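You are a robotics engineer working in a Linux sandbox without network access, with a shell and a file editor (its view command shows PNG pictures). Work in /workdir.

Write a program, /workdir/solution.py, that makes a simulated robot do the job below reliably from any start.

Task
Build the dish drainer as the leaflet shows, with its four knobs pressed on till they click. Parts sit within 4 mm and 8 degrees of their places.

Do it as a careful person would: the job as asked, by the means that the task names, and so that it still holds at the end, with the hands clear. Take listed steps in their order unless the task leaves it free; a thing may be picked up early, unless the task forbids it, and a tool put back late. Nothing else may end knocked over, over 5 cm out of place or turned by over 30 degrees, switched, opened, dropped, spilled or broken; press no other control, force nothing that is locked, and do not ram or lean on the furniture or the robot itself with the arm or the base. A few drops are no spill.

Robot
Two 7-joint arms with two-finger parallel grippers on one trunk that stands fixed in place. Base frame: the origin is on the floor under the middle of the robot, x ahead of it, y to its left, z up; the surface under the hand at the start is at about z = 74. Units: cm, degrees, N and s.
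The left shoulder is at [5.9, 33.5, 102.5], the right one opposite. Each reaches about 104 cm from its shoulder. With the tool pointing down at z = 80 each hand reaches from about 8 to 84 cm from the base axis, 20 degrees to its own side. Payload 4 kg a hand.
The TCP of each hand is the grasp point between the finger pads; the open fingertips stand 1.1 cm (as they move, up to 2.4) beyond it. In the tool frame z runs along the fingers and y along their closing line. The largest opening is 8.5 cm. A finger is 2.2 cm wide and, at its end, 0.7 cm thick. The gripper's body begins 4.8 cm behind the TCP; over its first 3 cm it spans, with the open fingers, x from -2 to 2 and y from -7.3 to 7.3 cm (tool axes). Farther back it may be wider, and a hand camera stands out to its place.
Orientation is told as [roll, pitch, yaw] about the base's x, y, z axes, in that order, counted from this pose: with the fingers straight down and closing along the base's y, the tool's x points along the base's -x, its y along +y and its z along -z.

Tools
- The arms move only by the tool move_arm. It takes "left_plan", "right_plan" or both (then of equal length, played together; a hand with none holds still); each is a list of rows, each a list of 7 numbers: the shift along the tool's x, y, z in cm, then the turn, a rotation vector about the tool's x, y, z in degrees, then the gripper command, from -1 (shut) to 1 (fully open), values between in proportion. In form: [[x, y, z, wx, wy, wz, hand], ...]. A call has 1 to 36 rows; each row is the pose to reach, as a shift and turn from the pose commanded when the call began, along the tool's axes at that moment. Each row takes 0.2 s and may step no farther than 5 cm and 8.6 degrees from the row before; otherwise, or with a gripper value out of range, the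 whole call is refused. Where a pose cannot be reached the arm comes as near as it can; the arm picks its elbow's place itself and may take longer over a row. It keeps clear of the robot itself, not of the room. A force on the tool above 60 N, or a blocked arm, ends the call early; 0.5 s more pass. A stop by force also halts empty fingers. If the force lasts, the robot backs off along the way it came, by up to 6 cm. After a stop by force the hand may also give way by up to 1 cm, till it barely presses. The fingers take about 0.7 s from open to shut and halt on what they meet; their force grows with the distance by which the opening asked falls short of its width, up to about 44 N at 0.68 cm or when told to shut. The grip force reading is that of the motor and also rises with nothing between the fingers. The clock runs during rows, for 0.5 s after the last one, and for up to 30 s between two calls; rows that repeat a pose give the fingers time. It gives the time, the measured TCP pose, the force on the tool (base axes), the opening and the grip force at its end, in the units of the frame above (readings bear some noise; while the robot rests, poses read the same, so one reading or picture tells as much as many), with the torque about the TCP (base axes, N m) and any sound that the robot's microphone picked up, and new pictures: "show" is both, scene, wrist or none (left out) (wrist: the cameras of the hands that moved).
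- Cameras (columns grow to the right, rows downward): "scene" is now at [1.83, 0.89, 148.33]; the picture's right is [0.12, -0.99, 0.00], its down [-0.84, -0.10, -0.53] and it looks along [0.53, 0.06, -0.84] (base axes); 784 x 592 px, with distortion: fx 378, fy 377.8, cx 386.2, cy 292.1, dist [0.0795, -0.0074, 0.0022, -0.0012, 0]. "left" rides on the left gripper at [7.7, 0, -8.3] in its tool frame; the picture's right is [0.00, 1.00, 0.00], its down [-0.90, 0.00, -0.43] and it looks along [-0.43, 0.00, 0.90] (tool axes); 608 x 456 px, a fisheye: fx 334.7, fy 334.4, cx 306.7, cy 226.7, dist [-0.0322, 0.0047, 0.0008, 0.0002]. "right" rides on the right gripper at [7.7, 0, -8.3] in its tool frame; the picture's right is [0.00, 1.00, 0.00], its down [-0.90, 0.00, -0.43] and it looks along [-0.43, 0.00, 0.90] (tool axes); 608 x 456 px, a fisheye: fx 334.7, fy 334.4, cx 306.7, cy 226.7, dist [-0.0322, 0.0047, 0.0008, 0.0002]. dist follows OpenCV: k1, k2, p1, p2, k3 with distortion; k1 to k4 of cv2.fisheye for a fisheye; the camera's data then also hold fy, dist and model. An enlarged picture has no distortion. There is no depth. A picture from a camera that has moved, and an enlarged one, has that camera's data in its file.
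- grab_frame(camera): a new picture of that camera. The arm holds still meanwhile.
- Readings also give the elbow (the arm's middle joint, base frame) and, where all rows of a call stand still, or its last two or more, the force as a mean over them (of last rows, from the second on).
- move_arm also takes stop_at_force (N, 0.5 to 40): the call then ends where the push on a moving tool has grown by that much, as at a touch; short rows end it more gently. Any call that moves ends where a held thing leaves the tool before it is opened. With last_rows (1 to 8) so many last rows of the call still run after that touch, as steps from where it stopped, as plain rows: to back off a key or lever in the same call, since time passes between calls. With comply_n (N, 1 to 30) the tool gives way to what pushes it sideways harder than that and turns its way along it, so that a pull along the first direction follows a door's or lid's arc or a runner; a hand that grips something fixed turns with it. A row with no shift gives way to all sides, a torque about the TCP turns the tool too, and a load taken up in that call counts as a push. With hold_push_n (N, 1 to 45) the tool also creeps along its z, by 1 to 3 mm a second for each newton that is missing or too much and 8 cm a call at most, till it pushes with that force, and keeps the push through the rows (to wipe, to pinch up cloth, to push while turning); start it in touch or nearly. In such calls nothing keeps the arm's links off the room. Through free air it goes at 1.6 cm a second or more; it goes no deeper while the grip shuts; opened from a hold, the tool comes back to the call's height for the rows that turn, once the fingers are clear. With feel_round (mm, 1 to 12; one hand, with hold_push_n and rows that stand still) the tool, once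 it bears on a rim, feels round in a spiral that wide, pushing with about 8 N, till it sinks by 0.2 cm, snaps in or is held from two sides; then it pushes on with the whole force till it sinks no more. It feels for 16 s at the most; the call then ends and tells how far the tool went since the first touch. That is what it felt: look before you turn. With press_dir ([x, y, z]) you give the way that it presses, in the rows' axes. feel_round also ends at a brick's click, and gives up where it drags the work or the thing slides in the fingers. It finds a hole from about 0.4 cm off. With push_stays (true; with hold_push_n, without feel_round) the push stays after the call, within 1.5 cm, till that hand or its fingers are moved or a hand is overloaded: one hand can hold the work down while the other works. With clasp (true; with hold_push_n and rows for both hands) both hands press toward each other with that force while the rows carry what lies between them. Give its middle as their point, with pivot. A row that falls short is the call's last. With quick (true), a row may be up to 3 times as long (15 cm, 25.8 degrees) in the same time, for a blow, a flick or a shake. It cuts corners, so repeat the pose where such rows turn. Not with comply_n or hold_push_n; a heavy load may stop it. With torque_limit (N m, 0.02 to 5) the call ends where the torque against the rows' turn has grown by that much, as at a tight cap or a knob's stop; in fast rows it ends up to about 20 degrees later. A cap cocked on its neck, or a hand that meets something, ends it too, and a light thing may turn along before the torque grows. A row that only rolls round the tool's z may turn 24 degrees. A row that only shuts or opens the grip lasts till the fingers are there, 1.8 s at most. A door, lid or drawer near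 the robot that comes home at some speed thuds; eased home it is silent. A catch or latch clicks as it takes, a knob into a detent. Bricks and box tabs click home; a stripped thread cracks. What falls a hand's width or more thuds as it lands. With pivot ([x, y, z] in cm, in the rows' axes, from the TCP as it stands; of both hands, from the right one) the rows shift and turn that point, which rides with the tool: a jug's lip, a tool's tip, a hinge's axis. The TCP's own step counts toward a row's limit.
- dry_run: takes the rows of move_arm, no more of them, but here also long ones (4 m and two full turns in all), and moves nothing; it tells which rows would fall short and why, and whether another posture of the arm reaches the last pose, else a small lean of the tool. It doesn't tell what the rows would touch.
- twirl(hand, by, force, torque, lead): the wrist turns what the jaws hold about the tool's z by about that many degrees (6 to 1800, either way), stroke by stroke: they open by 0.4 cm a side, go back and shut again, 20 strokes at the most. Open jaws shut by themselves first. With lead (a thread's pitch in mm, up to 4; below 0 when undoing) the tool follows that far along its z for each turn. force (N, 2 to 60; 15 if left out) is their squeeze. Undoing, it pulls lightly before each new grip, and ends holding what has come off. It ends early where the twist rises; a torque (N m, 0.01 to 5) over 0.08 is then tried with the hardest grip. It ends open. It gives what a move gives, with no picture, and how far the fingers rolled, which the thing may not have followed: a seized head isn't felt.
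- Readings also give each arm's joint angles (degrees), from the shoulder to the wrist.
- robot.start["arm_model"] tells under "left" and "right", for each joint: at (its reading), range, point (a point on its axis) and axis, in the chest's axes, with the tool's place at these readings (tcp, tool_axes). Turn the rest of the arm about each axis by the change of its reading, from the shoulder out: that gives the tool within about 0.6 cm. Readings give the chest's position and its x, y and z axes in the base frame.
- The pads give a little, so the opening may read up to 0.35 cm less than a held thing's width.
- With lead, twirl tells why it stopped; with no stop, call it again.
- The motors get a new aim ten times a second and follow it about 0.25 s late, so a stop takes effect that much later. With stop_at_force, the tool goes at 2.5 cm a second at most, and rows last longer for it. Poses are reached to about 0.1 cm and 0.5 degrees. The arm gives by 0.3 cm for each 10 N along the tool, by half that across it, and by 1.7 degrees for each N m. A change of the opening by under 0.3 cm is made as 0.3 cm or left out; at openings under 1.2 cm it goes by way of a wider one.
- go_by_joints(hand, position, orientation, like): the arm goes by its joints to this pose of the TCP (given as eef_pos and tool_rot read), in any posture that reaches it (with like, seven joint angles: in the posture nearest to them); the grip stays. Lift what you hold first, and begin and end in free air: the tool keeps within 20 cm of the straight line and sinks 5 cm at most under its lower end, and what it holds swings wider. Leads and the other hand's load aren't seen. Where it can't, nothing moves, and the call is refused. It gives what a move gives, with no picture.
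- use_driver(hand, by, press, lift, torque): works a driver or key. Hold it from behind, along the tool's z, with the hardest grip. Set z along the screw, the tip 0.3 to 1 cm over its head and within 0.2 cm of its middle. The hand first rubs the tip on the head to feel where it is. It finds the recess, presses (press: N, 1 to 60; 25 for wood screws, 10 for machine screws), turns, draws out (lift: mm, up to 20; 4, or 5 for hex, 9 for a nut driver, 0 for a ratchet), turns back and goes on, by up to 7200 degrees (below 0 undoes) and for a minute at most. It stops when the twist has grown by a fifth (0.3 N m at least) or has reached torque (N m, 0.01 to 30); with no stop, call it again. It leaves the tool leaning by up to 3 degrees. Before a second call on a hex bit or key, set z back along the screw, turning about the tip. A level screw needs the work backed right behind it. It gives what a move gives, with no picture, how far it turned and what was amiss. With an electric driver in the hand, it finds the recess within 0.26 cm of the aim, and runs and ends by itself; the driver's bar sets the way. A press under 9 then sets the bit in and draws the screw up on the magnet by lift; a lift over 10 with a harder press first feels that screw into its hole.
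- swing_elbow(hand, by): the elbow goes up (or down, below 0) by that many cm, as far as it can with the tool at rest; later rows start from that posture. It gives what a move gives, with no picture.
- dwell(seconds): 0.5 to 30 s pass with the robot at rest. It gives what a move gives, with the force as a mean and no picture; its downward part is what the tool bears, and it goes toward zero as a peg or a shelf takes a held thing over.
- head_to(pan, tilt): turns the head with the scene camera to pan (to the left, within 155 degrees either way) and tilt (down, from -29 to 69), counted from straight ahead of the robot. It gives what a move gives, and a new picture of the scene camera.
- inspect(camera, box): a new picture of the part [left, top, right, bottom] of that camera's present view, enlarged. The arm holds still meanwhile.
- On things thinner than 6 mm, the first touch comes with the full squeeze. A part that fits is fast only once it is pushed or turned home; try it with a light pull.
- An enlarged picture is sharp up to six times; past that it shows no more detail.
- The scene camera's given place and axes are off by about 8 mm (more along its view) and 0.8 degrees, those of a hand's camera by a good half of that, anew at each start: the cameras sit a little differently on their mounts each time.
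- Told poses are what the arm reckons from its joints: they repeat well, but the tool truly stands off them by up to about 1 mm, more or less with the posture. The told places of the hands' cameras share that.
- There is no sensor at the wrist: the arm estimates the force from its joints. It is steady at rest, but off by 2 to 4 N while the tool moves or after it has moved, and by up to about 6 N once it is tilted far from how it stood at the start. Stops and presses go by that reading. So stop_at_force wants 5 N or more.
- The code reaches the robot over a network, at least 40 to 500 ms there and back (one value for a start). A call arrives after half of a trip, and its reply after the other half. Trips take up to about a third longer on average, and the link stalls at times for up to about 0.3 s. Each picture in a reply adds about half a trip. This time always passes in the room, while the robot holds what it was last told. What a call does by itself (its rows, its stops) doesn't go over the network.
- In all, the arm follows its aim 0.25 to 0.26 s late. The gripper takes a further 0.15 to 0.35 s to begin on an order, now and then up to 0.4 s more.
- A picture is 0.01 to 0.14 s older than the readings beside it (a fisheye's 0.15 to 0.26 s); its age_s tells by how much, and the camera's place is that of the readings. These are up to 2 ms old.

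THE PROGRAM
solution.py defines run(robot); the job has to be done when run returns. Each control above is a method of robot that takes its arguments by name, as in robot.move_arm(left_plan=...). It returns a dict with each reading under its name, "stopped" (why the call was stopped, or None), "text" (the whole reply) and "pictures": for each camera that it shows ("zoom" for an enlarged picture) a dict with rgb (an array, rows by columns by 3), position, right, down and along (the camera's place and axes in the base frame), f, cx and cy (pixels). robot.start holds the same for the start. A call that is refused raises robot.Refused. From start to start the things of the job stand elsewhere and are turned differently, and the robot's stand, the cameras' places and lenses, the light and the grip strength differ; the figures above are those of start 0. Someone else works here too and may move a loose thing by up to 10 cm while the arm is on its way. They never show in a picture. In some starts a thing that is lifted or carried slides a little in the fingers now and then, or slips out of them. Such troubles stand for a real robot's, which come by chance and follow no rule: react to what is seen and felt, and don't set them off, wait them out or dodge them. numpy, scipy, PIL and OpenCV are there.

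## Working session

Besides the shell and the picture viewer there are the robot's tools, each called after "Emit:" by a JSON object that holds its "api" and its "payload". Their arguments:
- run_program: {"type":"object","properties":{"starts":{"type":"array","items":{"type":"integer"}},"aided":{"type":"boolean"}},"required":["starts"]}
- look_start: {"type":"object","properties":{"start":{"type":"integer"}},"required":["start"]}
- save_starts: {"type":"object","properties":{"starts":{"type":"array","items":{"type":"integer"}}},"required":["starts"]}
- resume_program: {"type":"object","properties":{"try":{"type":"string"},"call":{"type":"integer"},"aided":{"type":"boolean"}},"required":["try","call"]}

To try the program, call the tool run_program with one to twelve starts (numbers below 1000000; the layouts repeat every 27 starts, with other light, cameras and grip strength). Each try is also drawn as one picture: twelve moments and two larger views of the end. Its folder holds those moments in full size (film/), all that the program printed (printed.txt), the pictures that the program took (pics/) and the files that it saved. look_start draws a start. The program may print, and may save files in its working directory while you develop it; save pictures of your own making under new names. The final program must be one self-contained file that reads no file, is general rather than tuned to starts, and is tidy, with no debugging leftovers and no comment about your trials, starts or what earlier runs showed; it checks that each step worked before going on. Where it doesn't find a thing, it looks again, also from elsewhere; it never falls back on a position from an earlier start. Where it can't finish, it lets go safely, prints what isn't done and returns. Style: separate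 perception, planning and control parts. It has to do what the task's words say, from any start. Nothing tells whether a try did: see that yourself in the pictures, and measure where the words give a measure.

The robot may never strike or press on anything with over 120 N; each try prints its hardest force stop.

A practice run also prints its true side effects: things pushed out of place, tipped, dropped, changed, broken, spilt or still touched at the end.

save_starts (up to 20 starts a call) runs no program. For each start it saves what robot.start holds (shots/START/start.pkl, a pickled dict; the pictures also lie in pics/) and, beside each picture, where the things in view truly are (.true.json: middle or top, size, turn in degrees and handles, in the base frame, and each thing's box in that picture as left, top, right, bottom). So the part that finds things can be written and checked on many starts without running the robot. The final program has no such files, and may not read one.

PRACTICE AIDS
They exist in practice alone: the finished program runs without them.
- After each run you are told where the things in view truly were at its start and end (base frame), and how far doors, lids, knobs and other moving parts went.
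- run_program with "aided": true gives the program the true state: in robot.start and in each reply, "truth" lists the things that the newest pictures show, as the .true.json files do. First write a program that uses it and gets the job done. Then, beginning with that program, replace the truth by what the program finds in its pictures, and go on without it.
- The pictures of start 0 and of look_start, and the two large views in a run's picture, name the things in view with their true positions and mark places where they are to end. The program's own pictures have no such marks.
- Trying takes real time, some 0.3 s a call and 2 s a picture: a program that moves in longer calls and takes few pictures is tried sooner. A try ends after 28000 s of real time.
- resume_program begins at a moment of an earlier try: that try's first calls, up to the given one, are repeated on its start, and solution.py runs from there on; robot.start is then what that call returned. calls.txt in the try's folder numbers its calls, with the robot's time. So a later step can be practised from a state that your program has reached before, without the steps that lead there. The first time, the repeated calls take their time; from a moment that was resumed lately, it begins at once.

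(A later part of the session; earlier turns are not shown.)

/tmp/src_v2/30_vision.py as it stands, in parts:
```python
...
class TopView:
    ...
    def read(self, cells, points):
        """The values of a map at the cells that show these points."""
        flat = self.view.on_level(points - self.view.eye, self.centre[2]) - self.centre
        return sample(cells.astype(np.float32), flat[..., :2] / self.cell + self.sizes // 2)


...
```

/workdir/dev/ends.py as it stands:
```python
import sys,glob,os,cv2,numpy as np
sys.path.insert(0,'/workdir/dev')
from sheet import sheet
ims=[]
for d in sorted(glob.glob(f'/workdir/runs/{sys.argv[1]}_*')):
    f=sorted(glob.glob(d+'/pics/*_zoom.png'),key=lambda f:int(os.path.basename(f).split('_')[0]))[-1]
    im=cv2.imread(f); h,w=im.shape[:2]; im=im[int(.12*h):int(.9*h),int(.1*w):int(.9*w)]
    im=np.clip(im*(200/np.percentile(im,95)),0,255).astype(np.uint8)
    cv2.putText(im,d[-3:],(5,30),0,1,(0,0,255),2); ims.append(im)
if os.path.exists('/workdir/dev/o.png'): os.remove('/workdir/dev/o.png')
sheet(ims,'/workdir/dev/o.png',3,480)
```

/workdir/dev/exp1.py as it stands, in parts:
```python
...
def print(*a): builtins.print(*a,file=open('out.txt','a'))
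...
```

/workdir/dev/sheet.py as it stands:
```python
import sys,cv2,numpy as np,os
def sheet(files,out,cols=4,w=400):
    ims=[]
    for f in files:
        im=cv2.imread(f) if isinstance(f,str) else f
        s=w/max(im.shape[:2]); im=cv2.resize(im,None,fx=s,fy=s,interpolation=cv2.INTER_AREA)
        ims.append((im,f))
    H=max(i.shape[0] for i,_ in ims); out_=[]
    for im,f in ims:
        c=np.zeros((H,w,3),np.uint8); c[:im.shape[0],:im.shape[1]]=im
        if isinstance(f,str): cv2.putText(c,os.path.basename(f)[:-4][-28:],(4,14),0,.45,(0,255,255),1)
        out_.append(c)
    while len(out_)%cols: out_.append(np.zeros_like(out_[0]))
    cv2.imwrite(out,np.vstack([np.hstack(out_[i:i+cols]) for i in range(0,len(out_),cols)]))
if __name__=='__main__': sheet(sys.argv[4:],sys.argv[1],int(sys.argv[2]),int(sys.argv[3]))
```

Emit:
{"api": "run_program", "payload": {"starts": [228,229,230,231,232,233,234,235,236,237,238,239]}}

```text
start 228: the program ran to its end; ended at 932 s after 613 calls; force stops 0; side effects: none; picture: runs/028_start228/film.png
truly, at the start (base frame, cm): drip board middle [53.3, 8.5, 75.9], turned -84.0 degrees; plate hoop middle [42.6, 49.2, 79.3], turned -90.0 degrees; plate hoop middle [42.6, 44.7, 79.3], turned -90.0 degrees; plate hoop middle [42.6, 40.2, 79.3], turned -90.0 degrees; plate hoop middle [42.6, 35.7, 79.3], turned -90.0 degrees; plate hoop middle [42.6, 31.2, 79.3], turned -90.0 degrees; cutlery cup middle [37.7, 56.5, 78.2], turned -175.0 degrees; cutlery cup middle [55.0, 32.4, 79.4], turned 77.0 degrees; corner post middle [39.4, -13.5, 80.2], turned -90.0 degrees; corner post middle [46.4, -13.5, 80.2], turned -90.0 degrees; corner post middle [53.4, -13.5, 80.2], turned -90.0 degrees; corner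 post middle [60.4, -13.5, 80.2], turned -90.0 degrees; side rail middle [49.9, -26.0, 76.5], turned 0.0 degrees; side rail middle [49.9, -31.8, 76.5], turned 0.0 degrees; post knob middle [36.9, 13.1, 74.9], turned 167.0 degrees; post knob middle [46.1, -38.7, 74.9], turned -61.0 degrees
truly, at the end (base frame, cm): drip board middle [53.3, 8.5, 75.9], turned -84.0 degrees; plate hoop middle [52.1, 20.2, 79.7], turned -84.0 degrees; plate hoop middle [52.5, 17.0, 79.7], turned -84.0 degrees; plate hoop middle [52.8, 13.9, 79.7], turned -84.0 degrees; plate hoop middle [53.1, 10.7, 79.7], turned -84.0 degrees; plate hoop middle [53.5, 7.5, 79.7], turned -84.0 degrees; cutlery cup middle [50.5, -0.2, 79.8], turned 129.0 degrees; cutlery cup middle [57.7, 0.6, 79.8], turned 60.0 degrees; corner post middle [45.5, -6.2, 80.6], turned -100.0 degrees; corner post middle [42.7, 21.3, 80.6], turned -57.0 degrees; corner post middle [61.0, 23.1, 80.6], turned -70.0 degrees; corner post middle [63.9, -4.3, 80.6], turned -84.0 degrees; side rail middle [62.4, 9.5, 83.9], turned -84.0 degrees; side rail middle [44.1, 7.6, 83.9], turned 96.0 degrees; post knob middle [61.0, 23.1, 85.3], turned -78.0 degrees; post knob middle [63.9, -4.3, 85.3], turned -40.0 degrees
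Trying again, because the knob is not where it was.
The drainer is built, and its four knobs have clicked.

start 229: the program ran to its end; ended at 976 s after 666 calls; force stops 0; side effects: none; picture: runs/028_start229/film.png
truly, at the start (base frame, cm): drip board middle [41.1, -2.0, 75.9], turned -86.0 degrees; plate hoop middle [31.9, 38.0, 79.3], turned -91.0 degrees; plate hoop middle [31.8, 33.5, 79.3], turned -91.0 degrees; plate hoop middle [31.7, 29.0, 79.3], turned -91.0 degrees; plate hoop middle [31.6, 24.5, 79.3], turned -91.0 degrees; plate hoop middle [31.5, 20.0, 79.3], turned -91.0 degrees; cutlery cup middle [36.7, 48.2, 78.2], turned 46.0 degrees; cutlery cup middle [47.1, 27.5, 79.4], turned 131.0 degrees; corner post middle [29.4, -23.5, 80.2], turned -90.0 degrees; corner post middle [36.4, -23.5, 80.2], turned -90.0 degrees; corner post middle [43.4, -23.5, 80.2], turned -90.0 degrees; corner post middle [50.4, -23.5, 80.2], turned -90.0 degrees; side rail middle [39.9, -36.0, 76.5], turned 0.0 degrees; side rail middle [39.9, -41.8, 76.5], turned 0.0 degrees; post knob middle [20.7, -19.6, 74.9], turned -178.0 degrees; post knob middle [26.2, -15.2, 74.9], turned -36.0 degrees
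truly, at the end (base frame, cm): drip board middle [41.1, -2.0, 75.9], turned -86.0 degrees; plate hoop middle [40.3, 9.8, 79.7], turned -86.0 degrees; plate hoop middle [40.5, 6.6, 79.7], turned -86.0 degrees; plate hoop middle [40.7, 3.4, 79.7], turned -86.0 degrees; plate hoop middle [41.0, 0.2, 79.7], turned -86.0 degrees; plate hoop middle [41.2, -3.0, 79.7], turned -86.0 degrees; cutlery cup middle [38.1, -10.5, 79.8], turned 4.0 degrees; cutlery cup middle [45.3, -10.1, 79.8], turned 101.0 degrees; corner post middle [31.0, 11.2, 80.6], turned -85.0 degrees; corner post middle [32.9, -16.4, 80.6], turned -86.0 degrees; corner post middle [51.2, -15.1, 80.6], turned -85.0 degrees; corner post middle [49.4, 12.4, 80.6], turned -70.0 degrees; side rail middle [50.3, -1.3, 83.9], turned 94.0 degrees; side rail middle [32.0, -2.6, 83.9], turned 94.0 degrees; post knob middle [49.4, 12.4, 85.3], turned -119.0 degrees; post knob middle [32.9, -16.5, 85.3], turned -56.0 degrees
The drainer is built, and its four knobs have clicked.

start 230: the program ran to its end; ended at 887 s after 644 calls; force stops 0; side effects: none; picture: runs/028_start230/film.png
truly, at the start (base frame, cm): drip board middle [52.9, 10.2, 75.9], turned -87.0 degrees; plate hoop middle [39.4, 51.3, 79.3], turned -89.0 degrees; plate hoop middle [39.5, 46.8, 79.3], turned -89.0 degrees; plate hoop middle [39.6, 42.3, 79.3], turned -89.0 degrees; plate hoop middle [39.8, 37.8, 79.3], turned -89.0 degrees; plate hoop middle [39.9, 33.3, 79.3], turned -89.0 degrees; cutlery cup middle [57.0, 45.8, 79.4], turned -107.0 degrees; cutlery cup middle [32.7, 57.7, 78.2], turned 52.0 degrees; corner post middle [39.4, -13.5, 80.2], turned -90.0 degrees; corner post middle [46.4,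 -13.5, 80.2], turned -90.0 degrees; corner post middle [53.4, -13.5, 80.2], turned -90.0 degrees; corner post middle [60.4, -13.5, 80.2], turned -90.0 degrees; side rail middle [49.9, -26.0, 76.5], turned 0.0 degrees; side rail middle [49.9, -31.8, 76.5], turned 0.0 degrees; post knob middle [30.3, 4.1, 74.9], turned 129.0 degrees; post knob middle [55.0, -37.4, 74.9], turned -170.0 degrees
truly, at the end (base frame, cm): drip board middle [52.9, 10.2, 75.9], turned -87.0 degrees; plate hoop middle [52.4, 21.9, 79.7], turned -87.0 degrees; plate hoop middle [52.5, 18.8, 79.7], turned -87.0 degrees; plate hoop middle [52.7, 15.6, 79.7], turned -87.0 degrees; plate hoop middle [52.8, 12.4, 79.7], turned -87.0 degrees; plate hoop middle [53.0, 9.2, 79.7], turned -87.0 degrees; cutlery cup middle [56.9, 2.0, 79.8], turned -150.0 degrees; cutlery cup middle [49.7, 1.6, 79.8], turned -11.0 degrees; corner post middle [44.4, -4.1, 80.6], turned -88.0 degrees; corner post middle [43.0, 23.5, 80.6], turned -72.0 degrees; corner post middle [61.4, 24.4, 80.6], turned -73.0 degrees; corner post middle [62.7, -3.2, 80.6], turned -89.0 degrees; side rail middle [62.0, 10.7, 83.9], turned -87.0 degrees; side rail middle [43.6, 9.7, 83.9], turned 93.0 degrees; post knob middle [61.4, 24.4, 85.3], turned -175.0 degrees; post knob middle [62.7, -3.2, 85.3], turned 149.0 degrees
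The drainer is built, and its four knobs have clicked.

start 231: the program ran to its end; ended at 1375 s after 823 calls; force stops 0; side effects: none; picture: runs/028_start231/film.png
truly, at the start (base frame, cm): drip board middle [42.4, 5.0, 75.9], turned -90.0 degrees; plate hoop middle [31.9, 44.5, 79.3], turned -90.0 degrees; plate hoop middle [31.9, 40.0, 79.3], turned -90.0 degrees; plate hoop middle [31.9, 35.5, 79.3], turned -90.0 degrees; plate hoop middle [31.9, 31.0, 79.3], turned -90.0 degrees; plate hoop middle [31.9, 26.5, 79.3], turned -90.0 degrees; cutlery cup middle [37.7, 52.8, 78.2], turned 166.0 degrees; cutlery cup middle [43.0, 32.7, 79.4], turned 50.0 degrees; corner post middle [29.0, -18.4, 80.2], turned -89.0 degrees; corner post middle [36.0, -18.3, 80.2], turned -89.0 degrees; corner post middle [43.0, -18.2, 80.2], turned -89.0 degrees; corner post middle [50.0, -18.2, 80.2], turned -89.0 degrees; side rail middle [39.7, -30.8, 76.5], turned 1.0 degrees; side rail middle [39.7, -36.6, 76.5], turned 1.0 degrees; post knob middle [38.9, -11.9, 74.9], turned -123.0 degrees; post knob middle [57.5, -26.3, 75.1], turned -75.0 degrees
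truly, at the end (base frame, cm): drip board middle [42.4, 5.0, 75.9], turned -90.0 degrees; plate hoop middle [42.3, 16.7, 79.7], turned -90.0 degrees; plate hoop middle [42.3, 13.5, 79.7], turned -90.0 degrees; plate hoop middle [42.4, 10.4, 79.7], turned -90.0 degrees; plate hoop middle [42.3, 7.1, 79.7], turned -90.0 degrees; plate hoop middle [42.4, 3.9, 79.7], turned -89.0 degrees; cutlery cup middle [38.9, -3.3, 79.8], turned 122.0 degrees; cutlery cup middle [46.0, -3.4, 79.8], turned 9.0 degrees; corner post middle [33.3, -8.9, 80.6], turned -90.0 degrees; corner post middle [33.1, 18.7, 80.6], turned -75.0 degrees; corner post middle [51.5, 18.8, 80.6], turned -60.0 degrees; corner post middle [51.7, -8.8, 80.6], turned -74.0 degrees; side rail middle [51.5, 5.1, 83.9], turned 90.0 degrees; side rail middle [33.2, 4.9, 83.9], turned 90.0 degrees; post knob middle [33.3, -8.9, 85.3], turned -137.0 degrees; post knob middle [51.7, -8.8, 85.3], turned 107.0 degrees
Trying again, because there is no free way for the hand.
Trying again, because the knob is not where it was.
The drainer is built, and its four knobs have clicked.

start 232: the program ran to its end; ended at 911 s after 614 calls; force stops 0; side effects: none; picture: runs/028_start232/film.png
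truly, at the start (base frame, cm): drip board middle [51.3, -5.6, 75.9], turned -92.0 degrees; plate hoop middle [41.3, 36.3, 79.3], turned -90.0 degrees; plate hoop middle [41.2, 31.8, 79.3], turned -90.0 degrees; plate hoop middle [41.2, 27.3, 79.3], turned -90.0 degrees; plate hoop middle [41.2, 22.8, 79.3], turned -90.0 degrees; plate hoop middle [41.1, 18.3, 79.3], turned -90.0 degrees; cutlery cup middle [55.2, 43.1, 78.8], turned 124.0 degrees; cutlery cup middle [41.2, 43.1, 78.8], turned -132.0 degrees; corner post middle [39.4, -28.5, 80.2], turned -90.0 degrees; corner post middle [46.4, -28.5, 80.2], turned -90.0 degrees; corner post middle [53.4, -28.5, 80.2], turned -90.0 degrees; corner post middle [60.4, -28.5, 80.2], turned -90.0 degrees; side rail middle [49.9, -41.0, 76.5], turned 0.0 degrees; side rail middle [49.9, -46.8, 76.5], turned 0.0 degrees; post knob middle [44.1, -54.2, 74.9], turned 70.0 degrees; post knob middle [31.8, -14.4, 74.9], turned 169.0 degrees
truly, at the end (base frame, cm): drip board middle [51.3, -5.6, 75.9], turned -92.0 degrees; plate hoop middle [51.7, 6.2, 79.7], turned -92.0 degrees; plate hoop middle [51.6, 3.0, 79.7], turned -92.0 degrees; plate hoop middle [51.5, -0.1, 79.7], turned -92.0 degrees; plate hoop middle [51.4, -3.4, 79.7], turned -92.0 degrees; plate hoop middle [51.4, -6.6, 79.7], turned -92.0 degrees; cutlery cup middle [54.7, -14.0, 79.8], turned 61.0 degrees; cutlery cup middle [47.4, -13.8, 79.8], turned 167.0 degrees; corner post middle [41.7, -19.0, 80.6], turned -78.0 degrees; corner post middle [42.6, 8.6, 80.6], turned -63.0 degrees; corner post middle [60.1, -19.7, 80.6], turned -93.0 degrees; corner post middle [61.0, 7.9, 80.6], turned -62.0 degrees; side rail middle [60.6, -5.8, 83.9],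 turned 88.0 degrees; side rail middle [42.0, -5.2, 83.9], turned 88.0 degrees; post knob middle [60.1, -19.7, 85.3], turned 97.0 degrees; post knob middle [41.7, -19.1, 85.3], turned 78.0 degrees
Trying again, because the knob is not where it was.
The drainer is built, and its four knobs have clicked.

start 233: the program ran to its end; ended at 741 s after 615 calls; force stops 0; side effects: none; picture: runs/028_start233/film.png
truly, at the start (base frame, cm): drip board middle [60.1, 3.5, 75.9], turned -88.0 degrees; plate hoop middle [49.9, 43.5, 79.3], turned -88.0 degrees; plate hoop middle [50.1, 39.0, 79.3], turned -88.0 degrees; plate hoop middle [50.2, 34.5, 79.3], turned -88.0 degrees; plate hoop middle [50.3, 30.0, 79.3], turned -88.0 degrees; plate hoop middle [50.5, 25.5, 79.3], turned -88.0 degrees; cutlery cup middle [47.6, 53.3, 78.2], turned -110.0 degrees; cutlery cup middle [68.1, 30.9, 79.4], turned -75.0 degrees; corner post middle [49.4, -18.5, 80.2], turned -90.0 degrees; corner post middle [56.4, -18.5, 80.2], turned -90.0 degrees; corner post middle [63.4, -18.5, 80.2], turned -90.0 degrees; corner post middle [70.4, -18.5, 80.2], turned -90.0 degrees; side rail middle [59.9, -31.0, 76.5], turned 0.0 degrees; side rail middle [59.9, -36.8, 76.5], turned 0.0 degrees; post knob middle [44.5, -5.2, 74.9], turned -125.0 degrees; post knob middle [60.5, -42.4, 75.1], turned 1.0 degrees
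truly, at the end (base frame, cm): drip board middle [60.1, 3.5, 75.9], turned -88.0 degrees; plate hoop middle [59.7, 15.2, 79.7], turned -88.0 degrees; plate hoop middle [59.8, 12.0, 79.7], turned -88.0 degrees; plate hoop middle [59.9, 8.8, 79.7], turned -88.0 degrees; plate hoop middle [60.1, 5.7, 79.7], turned -88.0 degrees; plate hoop middle [60.2, 2.5, 79.7], turned -88.0 degrees; cutlery cup middle [56.9, -5.0, 79.8], turned -159.0 degrees; cutlery cup middle [64.0, -4.7, 79.8], turned -106.0 degrees; corner post middle [68.9, 17.5, 80.6], turned -58.0 degrees; corner post middle [50.5, 17.0, 80.6], turned -58.0 degrees; corner post middle [51.3, -10.6, 80.6], turned -74.0 degrees; corner post middle [69.8, -10.0, 80.6], turned -74.0 degrees; side rail middle [69.4, 3.8, 83.9], turned -88.0 degrees; side rail middle [50.9, 3.2, 83.9], turned 92.0 degrees; post knob middle [68.9, 17.5, 85.3], turned -5.0 degrees; post knob middle [51.3, -10.6, 85.3], turned -13.0 degrees
The drainer is built, and its four knobs have clicked.

start 234: the program ran to its end; ended at 955 s after 661 calls; force stops 0; side effects: none; picture: runs/028_start234/film.png
truly, at the start (base frame, cm): drip board middle [47.8, -1.5, 75.9], turned -92.0 degrees; plate hoop middle [35.3, 40.2, 79.3], turned -85.0 degrees; plate hoop middle [35.8, 35.7, 79.3], turned -85.0 degrees; plate hoop middle [36.2, 31.2, 79.3], turned -85.0 degrees; plate hoop middle [36.6, 26.7, 79.3], turned -85.0 degrees; plate hoop middle [37.0, 22.3, 79.3], turned -85.0 degrees; cutlery cup middle [52.6, 41.0, 79.4], turned 22.0 degrees; cutlery cup middle [28.5, 5.5, 78.2], turned -129.0 degrees; corner post middle [34.4, -23.6, 80.2], turned -88.0 degrees; corner post middle [41.4, -23.3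, 80.2], turned -88.0 degrees; corner post middle [48.4, -23.0, 80.2], turned -88.0 degrees; corner post middle [55.4, -22.7, 80.2], turned -88.0 degrees; side rail middle [45.4, -35.6, 76.5], turned 2.0 degrees; side rail middle [45.7, -41.4, 76.5], turned 2.0 degrees; post knob middle [26.9, -19.3, 75.1], turned -128.0 degrees; post knob middle [28.1, -11.2, 74.9], turned 42.0 degrees
truly, at the end (base frame, cm): drip board middle [47.8, -1.5, 75.9], turned -92.0 degrees; plate hoop middle [48.3, 10.3, 79.7], turned -92.0 degrees; plate hoop middle [48.1, 7.0, 79.7], turned -92.0 degrees; plate hoop middle [48.0, 3.9, 79.7], turned -92.0 degrees; plate hoop middle [47.9, 0.7, 79.7], turned -92.0 degrees; plate hoop middle [47.8, -2.6, 79.7], turned -92.0 degrees; cutlery cup middle [43.9, -9.6, 79.8], turned -13.0 degrees; cutlery cup middle [51.1, -10.0, 79.8], turned -170.0 degrees; corner post middle [39.1, 12.6, 80.6], turned -61.0 degrees; corner post middle [57.5, 11.9, 80.6], turned -63.0 degrees; corner post middle [38.1, -15.0, 80.6], turned -62.0 degrees; corner post middle [56.5, -15.6, 80.6], turned -94.0 degrees; side rail middle [57.0, -1.9, 83.9], turned 88.0 degrees; side rail middle [38.6, -1.2, 83.9], turned 88.0 degrees; post knob middle [38.1, -15.1, 85.3], turned 2.0 degrees; post knob middle [57.5, 11.9, 85.3], turned 93.0 degrees
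The drainer is built, and its four knobs have clicked.

start 235: the program ran to its end; ended at 875 s after 602 calls; force stops 0; side effects: none; picture: runs/028_start235/film.png
truly, at the start (base frame, cm): drip board middle [45.8, 4.1, 75.9], turned -97.0 degrees; plate hoop middle [39.1, 44.4, 79.3], turned -91.0 degrees; plate hoop middle [39.1, 39.9, 79.3], turned -91.0 degrees; plate hoop middle [39.0, 35.4, 79.3], turned -91.0 degrees; plate hoop middle [38.9, 30.9, 79.3], turned -91.0 degrees; plate hoop middle [38.8, 26.4, 79.3], turned -91.0 degrees; cutlery cup middle [55.8, 46.1, 79.4], turned -14.0 degrees; cutlery cup middle [37.4, 53.5, 78.2], turned 34.0 degrees; corner post middle [34.2, -18.8, 80.2], turned -90.0 degrees; corner post middle [41.2, -18.9, 80.2], turned -90.0 degrees; corner post middle [48.2, -18.9, 80.2], turned -90.0 degrees; corner post middle [55.2, -19.0, 80.2], turned -90.0 degrees; side rail middle [44.6, -31.4, 76.5], turned 0.0 degrees; side rail middle [44.6, -37.2, 76.5], turned 0.0 degrees; post knob middle [41.0, -25.5, 76.1], turned -19.0 degrees; post knob middle [28.2, -4.5, 74.9], turned 160.0 degrees
truly, at the end (base frame, cm): drip board middle [45.8, 4.1, 75.9], turned -97.0 degrees; plate hoop middle [47.2, 15.8, 79.7], turned -97.0 degrees; plate hoop middle [46.7, 12.6, 79.7], turned -97.0 degrees; plate hoop middle [46.4, 9.4, 79.7], turned -96.0 degrees; plate hoop middle [46.0, 6.2, 79.7], turned -97.0 degrees; plate hoop middle [45.7, 3.1, 79.7], turned -97.0 degrees; cutlery cup middle [48.3, -4.6, 79.8], turned -65.0 degrees; cutlery cup middle [41.2, -3.8, 79.8], turned -22.0 degrees; corner post middle [35.0, -8.6, 80.6], turned -83.0 degrees; corner post middle [38.3, 18.9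, 80.6], turned -66.0 degrees; corner post middle [56.6, 16.7, 80.6], turned -70.0 degrees; corner post middle [53.3, -10.7, 80.6], turned -82.0 degrees; side rail middle [54.9, 3.0, 83.9], turned 83.0 degrees; side rail middle [36.6, 5.2, 83.9], turned 83.0 degrees; post knob middle [35.0, -8.6, 85.3], turned -25.0 degrees; post knob middle [56.6, 16.7, 85.3], turned -99.0 degrees
The drainer is built, and its four knobs have clicked.

start 236: the program ran to its end; ended at 932 s after 598 calls; force stops 0; side effects: none; picture: runs/028_start236/film.png
truly, at the start (base frame, cm): drip board middle [52.5, 7.2, 75.9], turned -91.0 degrees; plate hoop middle [39.6, 50.2, 79.3], turned -87.0 degrees; plate hoop middle [39.9, 45.7, 79.3], turned -87.0 degrees; plate hoop middle [40.1, 41.2, 79.3], turned -87.0 degrees; plate hoop middle [40.3, 36.7, 79.3], turned -87.0 degrees; plate hoop middle [40.5, 32.2, 79.3], turned -87.0 degrees; cutlery cup middle [55.2, 30.7, 79.4], turned 106.0 degrees; cutlery cup middle [34.8, 24.1, 78.2], turned -4.0 degrees; corner post middle [39.4, -13.5, 80.2], turned -90.0 degrees; corner post middle [46.4, -13.5, 80.2], turned -90.0 degrees; corner post middle [53.4, -13.5, 80.2], turned -90.0 degrees; corner post middle [60.4, -13.5, 80.2], turned -90.0 degrees; side rail middle [49.9, -26.0, 76.5], turned 0.0 degrees; side rail middle [49.9, -31.8, 76.5], turned 0.0 degrees; post knob middle [30.9, -1.6, 74.9], turned -157.0 degrees; post knob middle [40.7, -18.2, 76.1], turned -109.0 degrees
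truly, at the end (base frame, cm): drip board middle [52.5, 7.2, 75.9], turned -91.0 degrees; plate hoop middle [52.7, 19.0, 79.7], turned -91.0 degrees; plate hoop middle [52.6, 15.8, 79.7], turned -91.0 degrees; plate hoop middle [52.6, 12.5, 79.7], turned -91.0 degrees; plate hoop middle [52.5, 9.4, 79.7], turned -91.0 degrees; plate hoop middle [52.4, 6.2, 79.7], turned -91.0 degrees; cutlery cup middle [56.0, -1.1, 79.8], turned 84.0 degrees; cutlery cup middle [48.8, -1.1, 79.8], turned -32.0 degrees; corner post middle [43.1, -6.4, 80.6], turned -91.0 degrees; corner post middle [43.5, 21.1, 80.6], turned -76.0 degrees; corner post middle [61.9, 20.9, 80.6], turned -75.0 degrees; corner post middle [61.5, -6.7, 80.6], turned -90.0 degrees; side rail middle [61.6, 7.0, 83.9], turned -91.0 degrees; side rail middle [43.3, 7.4, 83.9], turned 89.0 degrees; post knob middle [61.9, 20.9, 85.3], turned -101.0 degrees; post knob middle [43.5, 21.1, 85.3], turned -74.0 degrees
The drainer is built, and its four knobs have clicked.

start 237: the program ran to its end; ended at 939 s after 641 calls; force stops 0; side effects: none; picture: runs/028_start237/film.png
truly, at the start (base frame, cm): drip board middle [55.7, 4.6, 75.9], turned -87.0 degrees; plate hoop middle [47.4, 44.9, 79.3], turned -94.0 degrees; plate hoop middle [47.2, 40.5, 79.3], turned -94.0 degrees; plate hoop middle [46.9, 36.0, 79.3], turned -94.0 degrees; plate hoop middle [46.6, 31.5, 79.3], turned -94.0 degrees; plate hoop middle [46.3, 27.0, 79.3], turned -94.0 degrees; cutlery cup middle [64.8, 50.1, 78.8], turned -8.0 degrees; cutlery cup middle [37.7, 17.2, 78.2], turned 98.0 degrees; corner post middle [44.4, -18.5, 80.2], turned -90.0 degrees; corner post middle [51.4, -18.5,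 80.2], turned -90.0 degrees; corner post middle [58.4, -18.5, 80.2], turned -90.0 degrees; corner post middle [65.4, -18.5, 80.2], turned -90.0 degrees; side rail middle [54.9, -31.0, 76.5], turned 0.0 degrees; side rail middle [54.9, -36.8, 76.5], turned 0.0 degrees; post knob middle [67.7, -13.6, 75.1], turned 169.0 degrees; post knob middle [62.0, -16.9, 76.1], turned -88.0 degrees
truly, at the end (base frame, cm): drip board middle [55.7, 4.6, 75.9], turned -87.0 degrees; plate hoop middle [55.2, 16.3, 79.7], turned -87.0 degrees; plate hoop middle [55.3, 13.1, 79.7], turned -87.0 degrees; plate hoop middle [55.4, 10.0, 79.7], turned -87.0 degrees; plate hoop middle [55.6, 6.7, 79.7], turned -87.0 degrees; plate hoop middle [55.7, 3.5, 79.7], turned -87.0 degrees; cutlery cup middle [52.5, -3.9, 79.8], turned -77.0 degrees; cutlery cup middle [59.7, -3.6, 79.8], turned 59.0 degrees; corner post middle [64.2, 18.7, 80.6], turned -57.0 degrees; corner post middle [45.9, 17.9, 80.6], turned -57.0 degrees; corner post middle [47.1, -9.6, 80.6], turned -72.0 degrees; corner post middle [65.5, -8.8, 80.6], turned -88.0 degrees; side rail middle [65.0, 5.0, 83.9], turned -87.0 degrees; side rail middle [46.5, 4.1, 83.9], turned 93.0 degrees; post knob middle [65.6, -8.8, 85.3], turned 26.0 degrees; post knob middle [64.2, 18.7, 85.3], turned -97.0 degrees
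The drainer is built, and its four knobs have clicked.

start 238: the program ran to its end; ended at 862 s after 577 calls; force stops 0; side effects: none; picture: runs/028_start238/film.png
truly, at the start (base frame, cm): drip board middle [51.2, -2.3, 75.9], turned -89.0 degrees; plate hoop middle [43.1, 40.2, 79.3], turned -91.0 degrees; plate hoop middle [43.0, 35.7, 79.3], turned -91.0 degrees; plate hoop middle [42.9, 31.2, 79.3], turned -91.0 degrees; plate hoop middle [42.8, 26.7, 79.3], turned -91.0 degrees; plate hoop middle [42.7, 22.2, 79.3], turned -91.0 degrees; cutlery cup middle [56.7, 40.6, 79.4], turned 40.0 degrees; cutlery cup middle [55.8, 20.2, 79.4], turned 64.0 degrees; corner post middle [39.4, -23.5, 80.2], turned -90.0 degrees; corner post middle [46.4, -23.5, 80.2], turned -90.0 degrees; corner post middle [53.4, -23.5, 80.2], turned -90.0 degrees; corner post middle [60.4, -23.5, 80.2], turned -90.0 degrees; side rail middle [49.9, -36.0, 76.5], turned 0.0 degrees; side rail middle [49.9, -41.8, 76.5], turned 0.0 degrees; post knob middle [36.8, -5.2, 74.9], turned -94.0 degrees; post knob middle [33.5, -11.1, 74.9], turned -156.0 degrees
truly, at the end (base frame, cm): drip board middle [51.2, -2.3, 75.9], turned -89.0 degrees; plate hoop middle [51.1, 9.5, 79.7], turned -89.0 degrees; plate hoop middle [51.2, 6.3, 79.7], turned -89.0 degrees; plate hoop middle [51.1, 3.2, 79.7], turned -89.0 degrees; plate hoop middle [51.2, -0.1, 79.7], turned -90.0 degrees; plate hoop middle [51.2, -3.3, 79.7], turned -89.0 degrees; cutlery cup middle [47.7, -10.6, 79.8], turned 0.0 degrees; cutlery cup middle [54.9, -10.5, 79.8], turned 42.0 degrees; corner post middle [60.3, 11.7, 80.6], turned -59.0 degrees; corner post middle [41.9, 11.5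, 80.6], turned -58.0 degrees; corner post middle [42.2, -16.2, 80.6], turned -74.0 degrees; corner post middle [60.6, -16.0, 80.6], turned -90.0 degrees; side rail middle [60.4, -2.1, 83.9], turned 91.0 degrees; side rail middle [42.1, -2.4, 83.9], turned 91.0 degrees; post knob middle [60.6, -16.0, 85.3], turned 152.0 degrees; post knob middle [60.3, 11.7, 85.3], turned -103.0 degrees
The drainer is built, and its four knobs have clicked.

start 239: the program ran to its end; ended at 801 s after 601 calls; force stops 0; side effects: none; picture: runs/028_start239/film.png
truly, at the start (base frame, cm): drip board middle [51.2, -1.6, 75.9], turned -88.0 degrees; plate hoop middle [42.2, 38.1, 79.3], turned -84.0 degrees; plate hoop middle [42.7, 33.6, 79.3], turned -84.0 degrees; plate hoop middle [43.1, 29.1, 79.3], turned -84.0 degrees; plate hoop middle [43.5, 24.6, 79.3], turned -84.0 degrees; plate hoop middle [44.0, 20.2, 79.3], turned -84.0 degrees; cutlery cup middle [60.6, 27.9, 79.4], turned -54.0 degrees; cutlery cup middle [42.7, 45.4, 78.2], turned -99.0 degrees; corner post middle [39.6, -24.0, 80.2], turned -88.0 degrees; corner post middle [46.6, -23.8, 80.2], turned -88.0 degrees; corner post middle [53.6, -23.6, 80.2], turned -88.0 degrees; corner post middle [60.6, -23.4, 80.2], turned -88.0 degrees; side rail middle [50.4, -36.2, 76.5], turned 2.0 degrees; side rail middle [50.6, -42.0, 76.5], turned 2.0 degrees; post knob middle [36.5, -10.5, 74.9], turned 120.0 degrees; post knob middle [62.1, -27.9, 76.1], turned -64.0 degrees
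truly, at the end (base frame, cm): drip board middle [51.2, -1.6, 75.9], turned -88.0 degrees; plate hoop middle [50.7, 10.2, 79.7], turned -87.0 degrees; plate hoop middle [50.8, 7.0, 79.7], turned -87.0 degrees; plate hoop middle [50.9, 3.8, 79.7], turned -88.0 degrees; plate hoop middle [51.0, 0.6, 79.7], turned -87.0 degrees; plate hoop middle [51.2, -2.6, 79.7], turned -87.0 degrees; cutlery cup middle [55.1, -9.8, 79.8], turned -78.0 degrees; cutlery cup middle [48.0, -10.1, 79.8], turned -132.0 degrees; corner post middle [59.8, 12.6, 80.6], turned -39.0 degrees; corner post middle [41.4, 11.8, 80.6], turned -58.0 degrees; corner post middle [42.6, -15.8, 80.6], turned -74.0 degrees; corner post middle [61.0, -15.0, 80.6], turned -72.0 degrees; side rail middle [60.3, -1.2, 83.9], turned 92.0 degrees; side rail middle [42.0, -2.0, 83.9], turned 92.0 degrees; post knob middle [59.8, 12.6, 85.3], turned -138.0 degrees; post knob middle [61.0, -15.0, 85.3], turned -56.0 degrees
Trying again, because the knob is not where it was.
The drainer is built, and its four knobs have clicked.
```

```bash
cd /workdir; python dev/ends.py 028
```

```text
(no output)
```

View /workdir/dev/o.png

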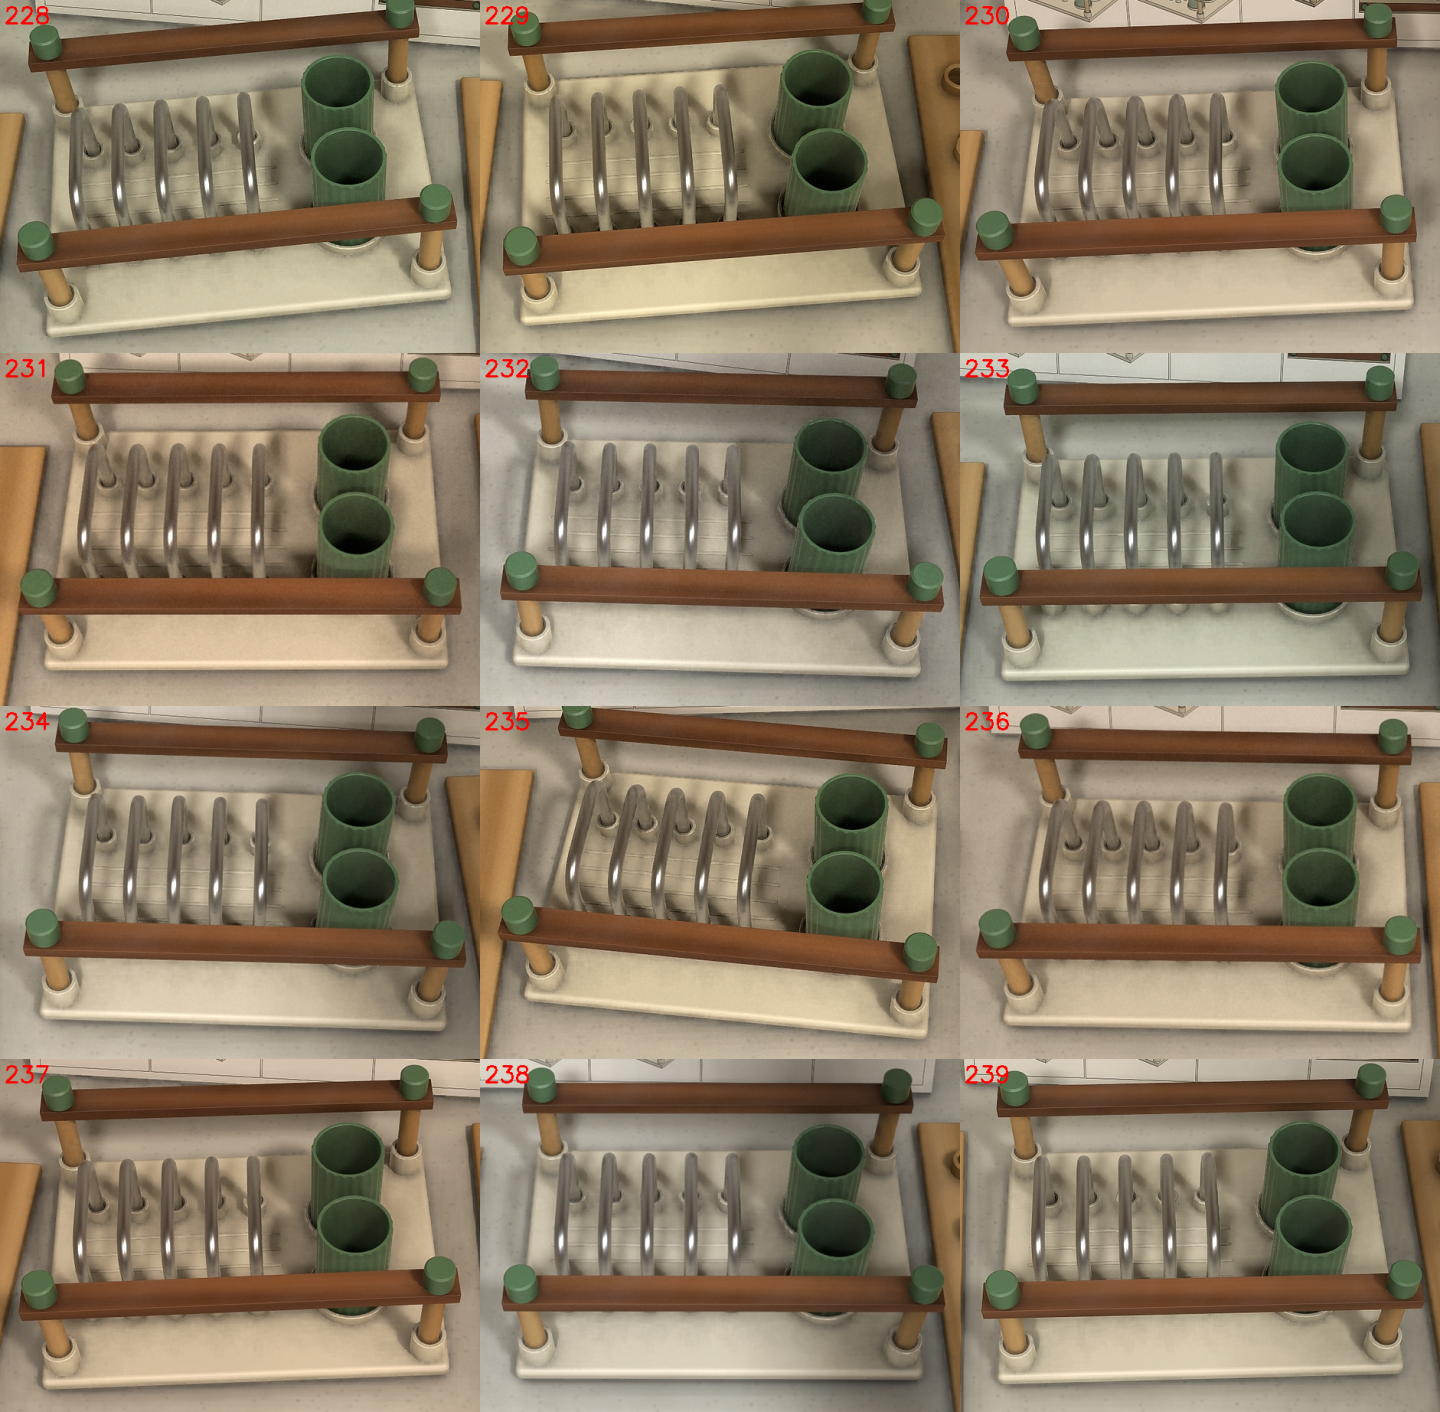

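```bash
cd /workdir; grep -n "#" solution.py | grep -v "# ====" | cut -c1-150 | awk -F'#' '{print $2}' | head -90; grep -n -i -E "open\(|pickle|truth|start [0-9]|trial|debug|earlier run|time\.sleep|print\(" solution.py; python - <<'P'
import re,ast
s=open('/workdir/solution.py').read(); t=ast.parse(s)
names=set()
for n in ast.walk(t):
    if isinstance(n,(ast.FunctionDef,ast.ClassDef)): names.add(n.name)
for n in t.body:
    if isinstance(n,ast.Assign):
        names|={x.id for tg in n.targets for x in ast.walk(tg) if isinstance(x,ast.Name)}
print('unused:',[n for n in names if len(re.findall(r'\b'+n+r'\b',s))<2 and not n.startswith('__')])
P
python -m pyflakes solution.py; grep -n -B4 -A1 "^class Body" solution.py
```

```text
 Geometry
 Models
 What tells a thing from its surroundings at an edge: (shade, sign of the step into the thing).
 point, two face normals, cue as contour, cue as fold
 point on an axis, the axis, radius, cue
 The board: x runs along it toward the rings, the origin lies on the table under its middle.
 how far a hoop that has been knocked leans in its sockets
 the socket, collar or pin that holds it
 seen from near by, so that its pose can be trusted
 points of the table, each with the radius of bare table round it
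 Perception: fitting models to pictures
 a step of the log intensity that counts as a clear edge
 how far the camera may be from this pose
 in standard deviations
 against other poses: each edge that shows adds to it, each missing one takes away
 how much of the outline was in view, as a share of what one free view shows
 whether the pictures tell which end is which
 Perception: finding the things
 Which way is up, in a part's own frame, when it rests on something flat and when it leans.
 Planning: reach, room for the hand, paths
 the tool's axes at roll, pitch and yaw 0
 how far outward the elbow may stand
 kept from the joints' limits
 Planning: grips, stops on the way, viewpoints
 the tool's pose in the part's frame
 the point of the part between the pads
 how much wider the fingers open
 good for putting the part into its seat
 from how far the fingers come straight at a part
 how far a part is lifted straight out
 how far a part is held over what it goes into
 How a part may be let go over a flat place: on it, a little above it, or tipped so that it falls flat.
 roughly the tool's path from where the fingers come at the part
 of the whole route that begins with this leg
 (side, tool pose, cost) where things went wrong
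 Control: arms and cameras
 Control: looking
 The support above which a part is taken to be where it was fitted.
 below this a hoop may be fitted to its shadow or its neighbours
 the part of the table that is searched
 sightings that the fingers could not take
 for each shape, how often a doubtful sighting was the best there was
 -- At the start
 -- One part
 -- Keeping track
 Control: handling the parts
 the part's pose in the tool frame
 Control: the job
 roughly; it is measured with the board
 for a shape, where a part of it was last known to be
 the part for which others are being moved away
 the steps before which the knobs have been given room
 the tries at each hoop's seat
 the tries to drag out a part of each shape
1875:def way_into_the_open(part, scene):
2676:    way, solids = way_into_the_open(part, rig.scene), rig.scene.obstacles(part)
2737:                print(f"Trying again, because {mishap}.")
2815:            print(f"A {part.shape.name} has slipped out of the fingers and has to be found again.")
2860:            print(f"Not done: {listed}." + (f" Stopped because {trouble}." if trouble else ""))
2862:            print("The drainer is built, and its four knobs have clicked.")
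unused: ['DARK']
442-    return pads, links, body, camera
443-
444-
445-@dataclass(eq=False)
446:class Body:
447-    """A thing in the room."""
python3.13: No module named pyflakes
```

```bash
cd /workdir; grep -n "DARK" -B2 -A4 src/20_models.py; for m in collections contextlib copy dataclasses functools itertools re cv2 fft optimize Rotation; do echo -n "$m:$(grep -c "\b$m\." solution.py) "; done; python - <<'P'
import ast
t=ast.parse(open('/workdir/solution.py').read())
for f in ast.walk(t):
    if isinstance(f,ast.FunctionDef):
        st={n.id for n in ast.walk(f) if isinstance(n,ast.Name) and isinstance(n.ctx,ast.Store)}|{a.arg for a in f.args.args}
        ld={n.id for n in ast.walk(f) if isinstance(n,ast.Name) and isinstance(n.ctx,ast.Load)}
        u=st-ld-{'_','self'}
        if u: print(f.name,u)
P
```

```text
4-
5-# What tells a thing from its surroundings at an edge: (shade, sign of the step into the thing).
6:LIGHT, DARK, GREEN, RED, WARM, ANY, NONE = (0, 1), (0, -1), (1, 1), (1, -1), (2, 1), (3, 1), (3, 0)
7-
8-
9-@dataclass
10-class Outline:
collections:5 contextlib:6 copy:2 dataclasses:2 functools:7 itertools:26 re:1 cv2:12 fft:4 optimize:1 Rotation:6 
```

```bash
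cd /workdir; sed -i 's/^LIGHT, DARK, GREEN, RED, WARM, ANY, NONE = (0, 1), (0, -1), /LIGHT, GREEN, RED, WARM, ANY, NONE = (0, 1), /' src/20_models.py; grep -n "^LIGHT" src/20_models.py; cp solution.py /tmp/solution_v8.py; rm -rf /tmp/src_v8; cp -r src /tmp/src_v8; dev/build.sh dev "CFG.update(drops={'hoop':.15,'cup':.25,'post':.2,'rail':.25,'knob':.2},seed=11)"
```

```text
6:LIGHT, GREEN, RED, WARM, ANY, NONE = (0, 1), (1, 1), (1, -1), (2, 1), (3, 1), (3, 0)
```

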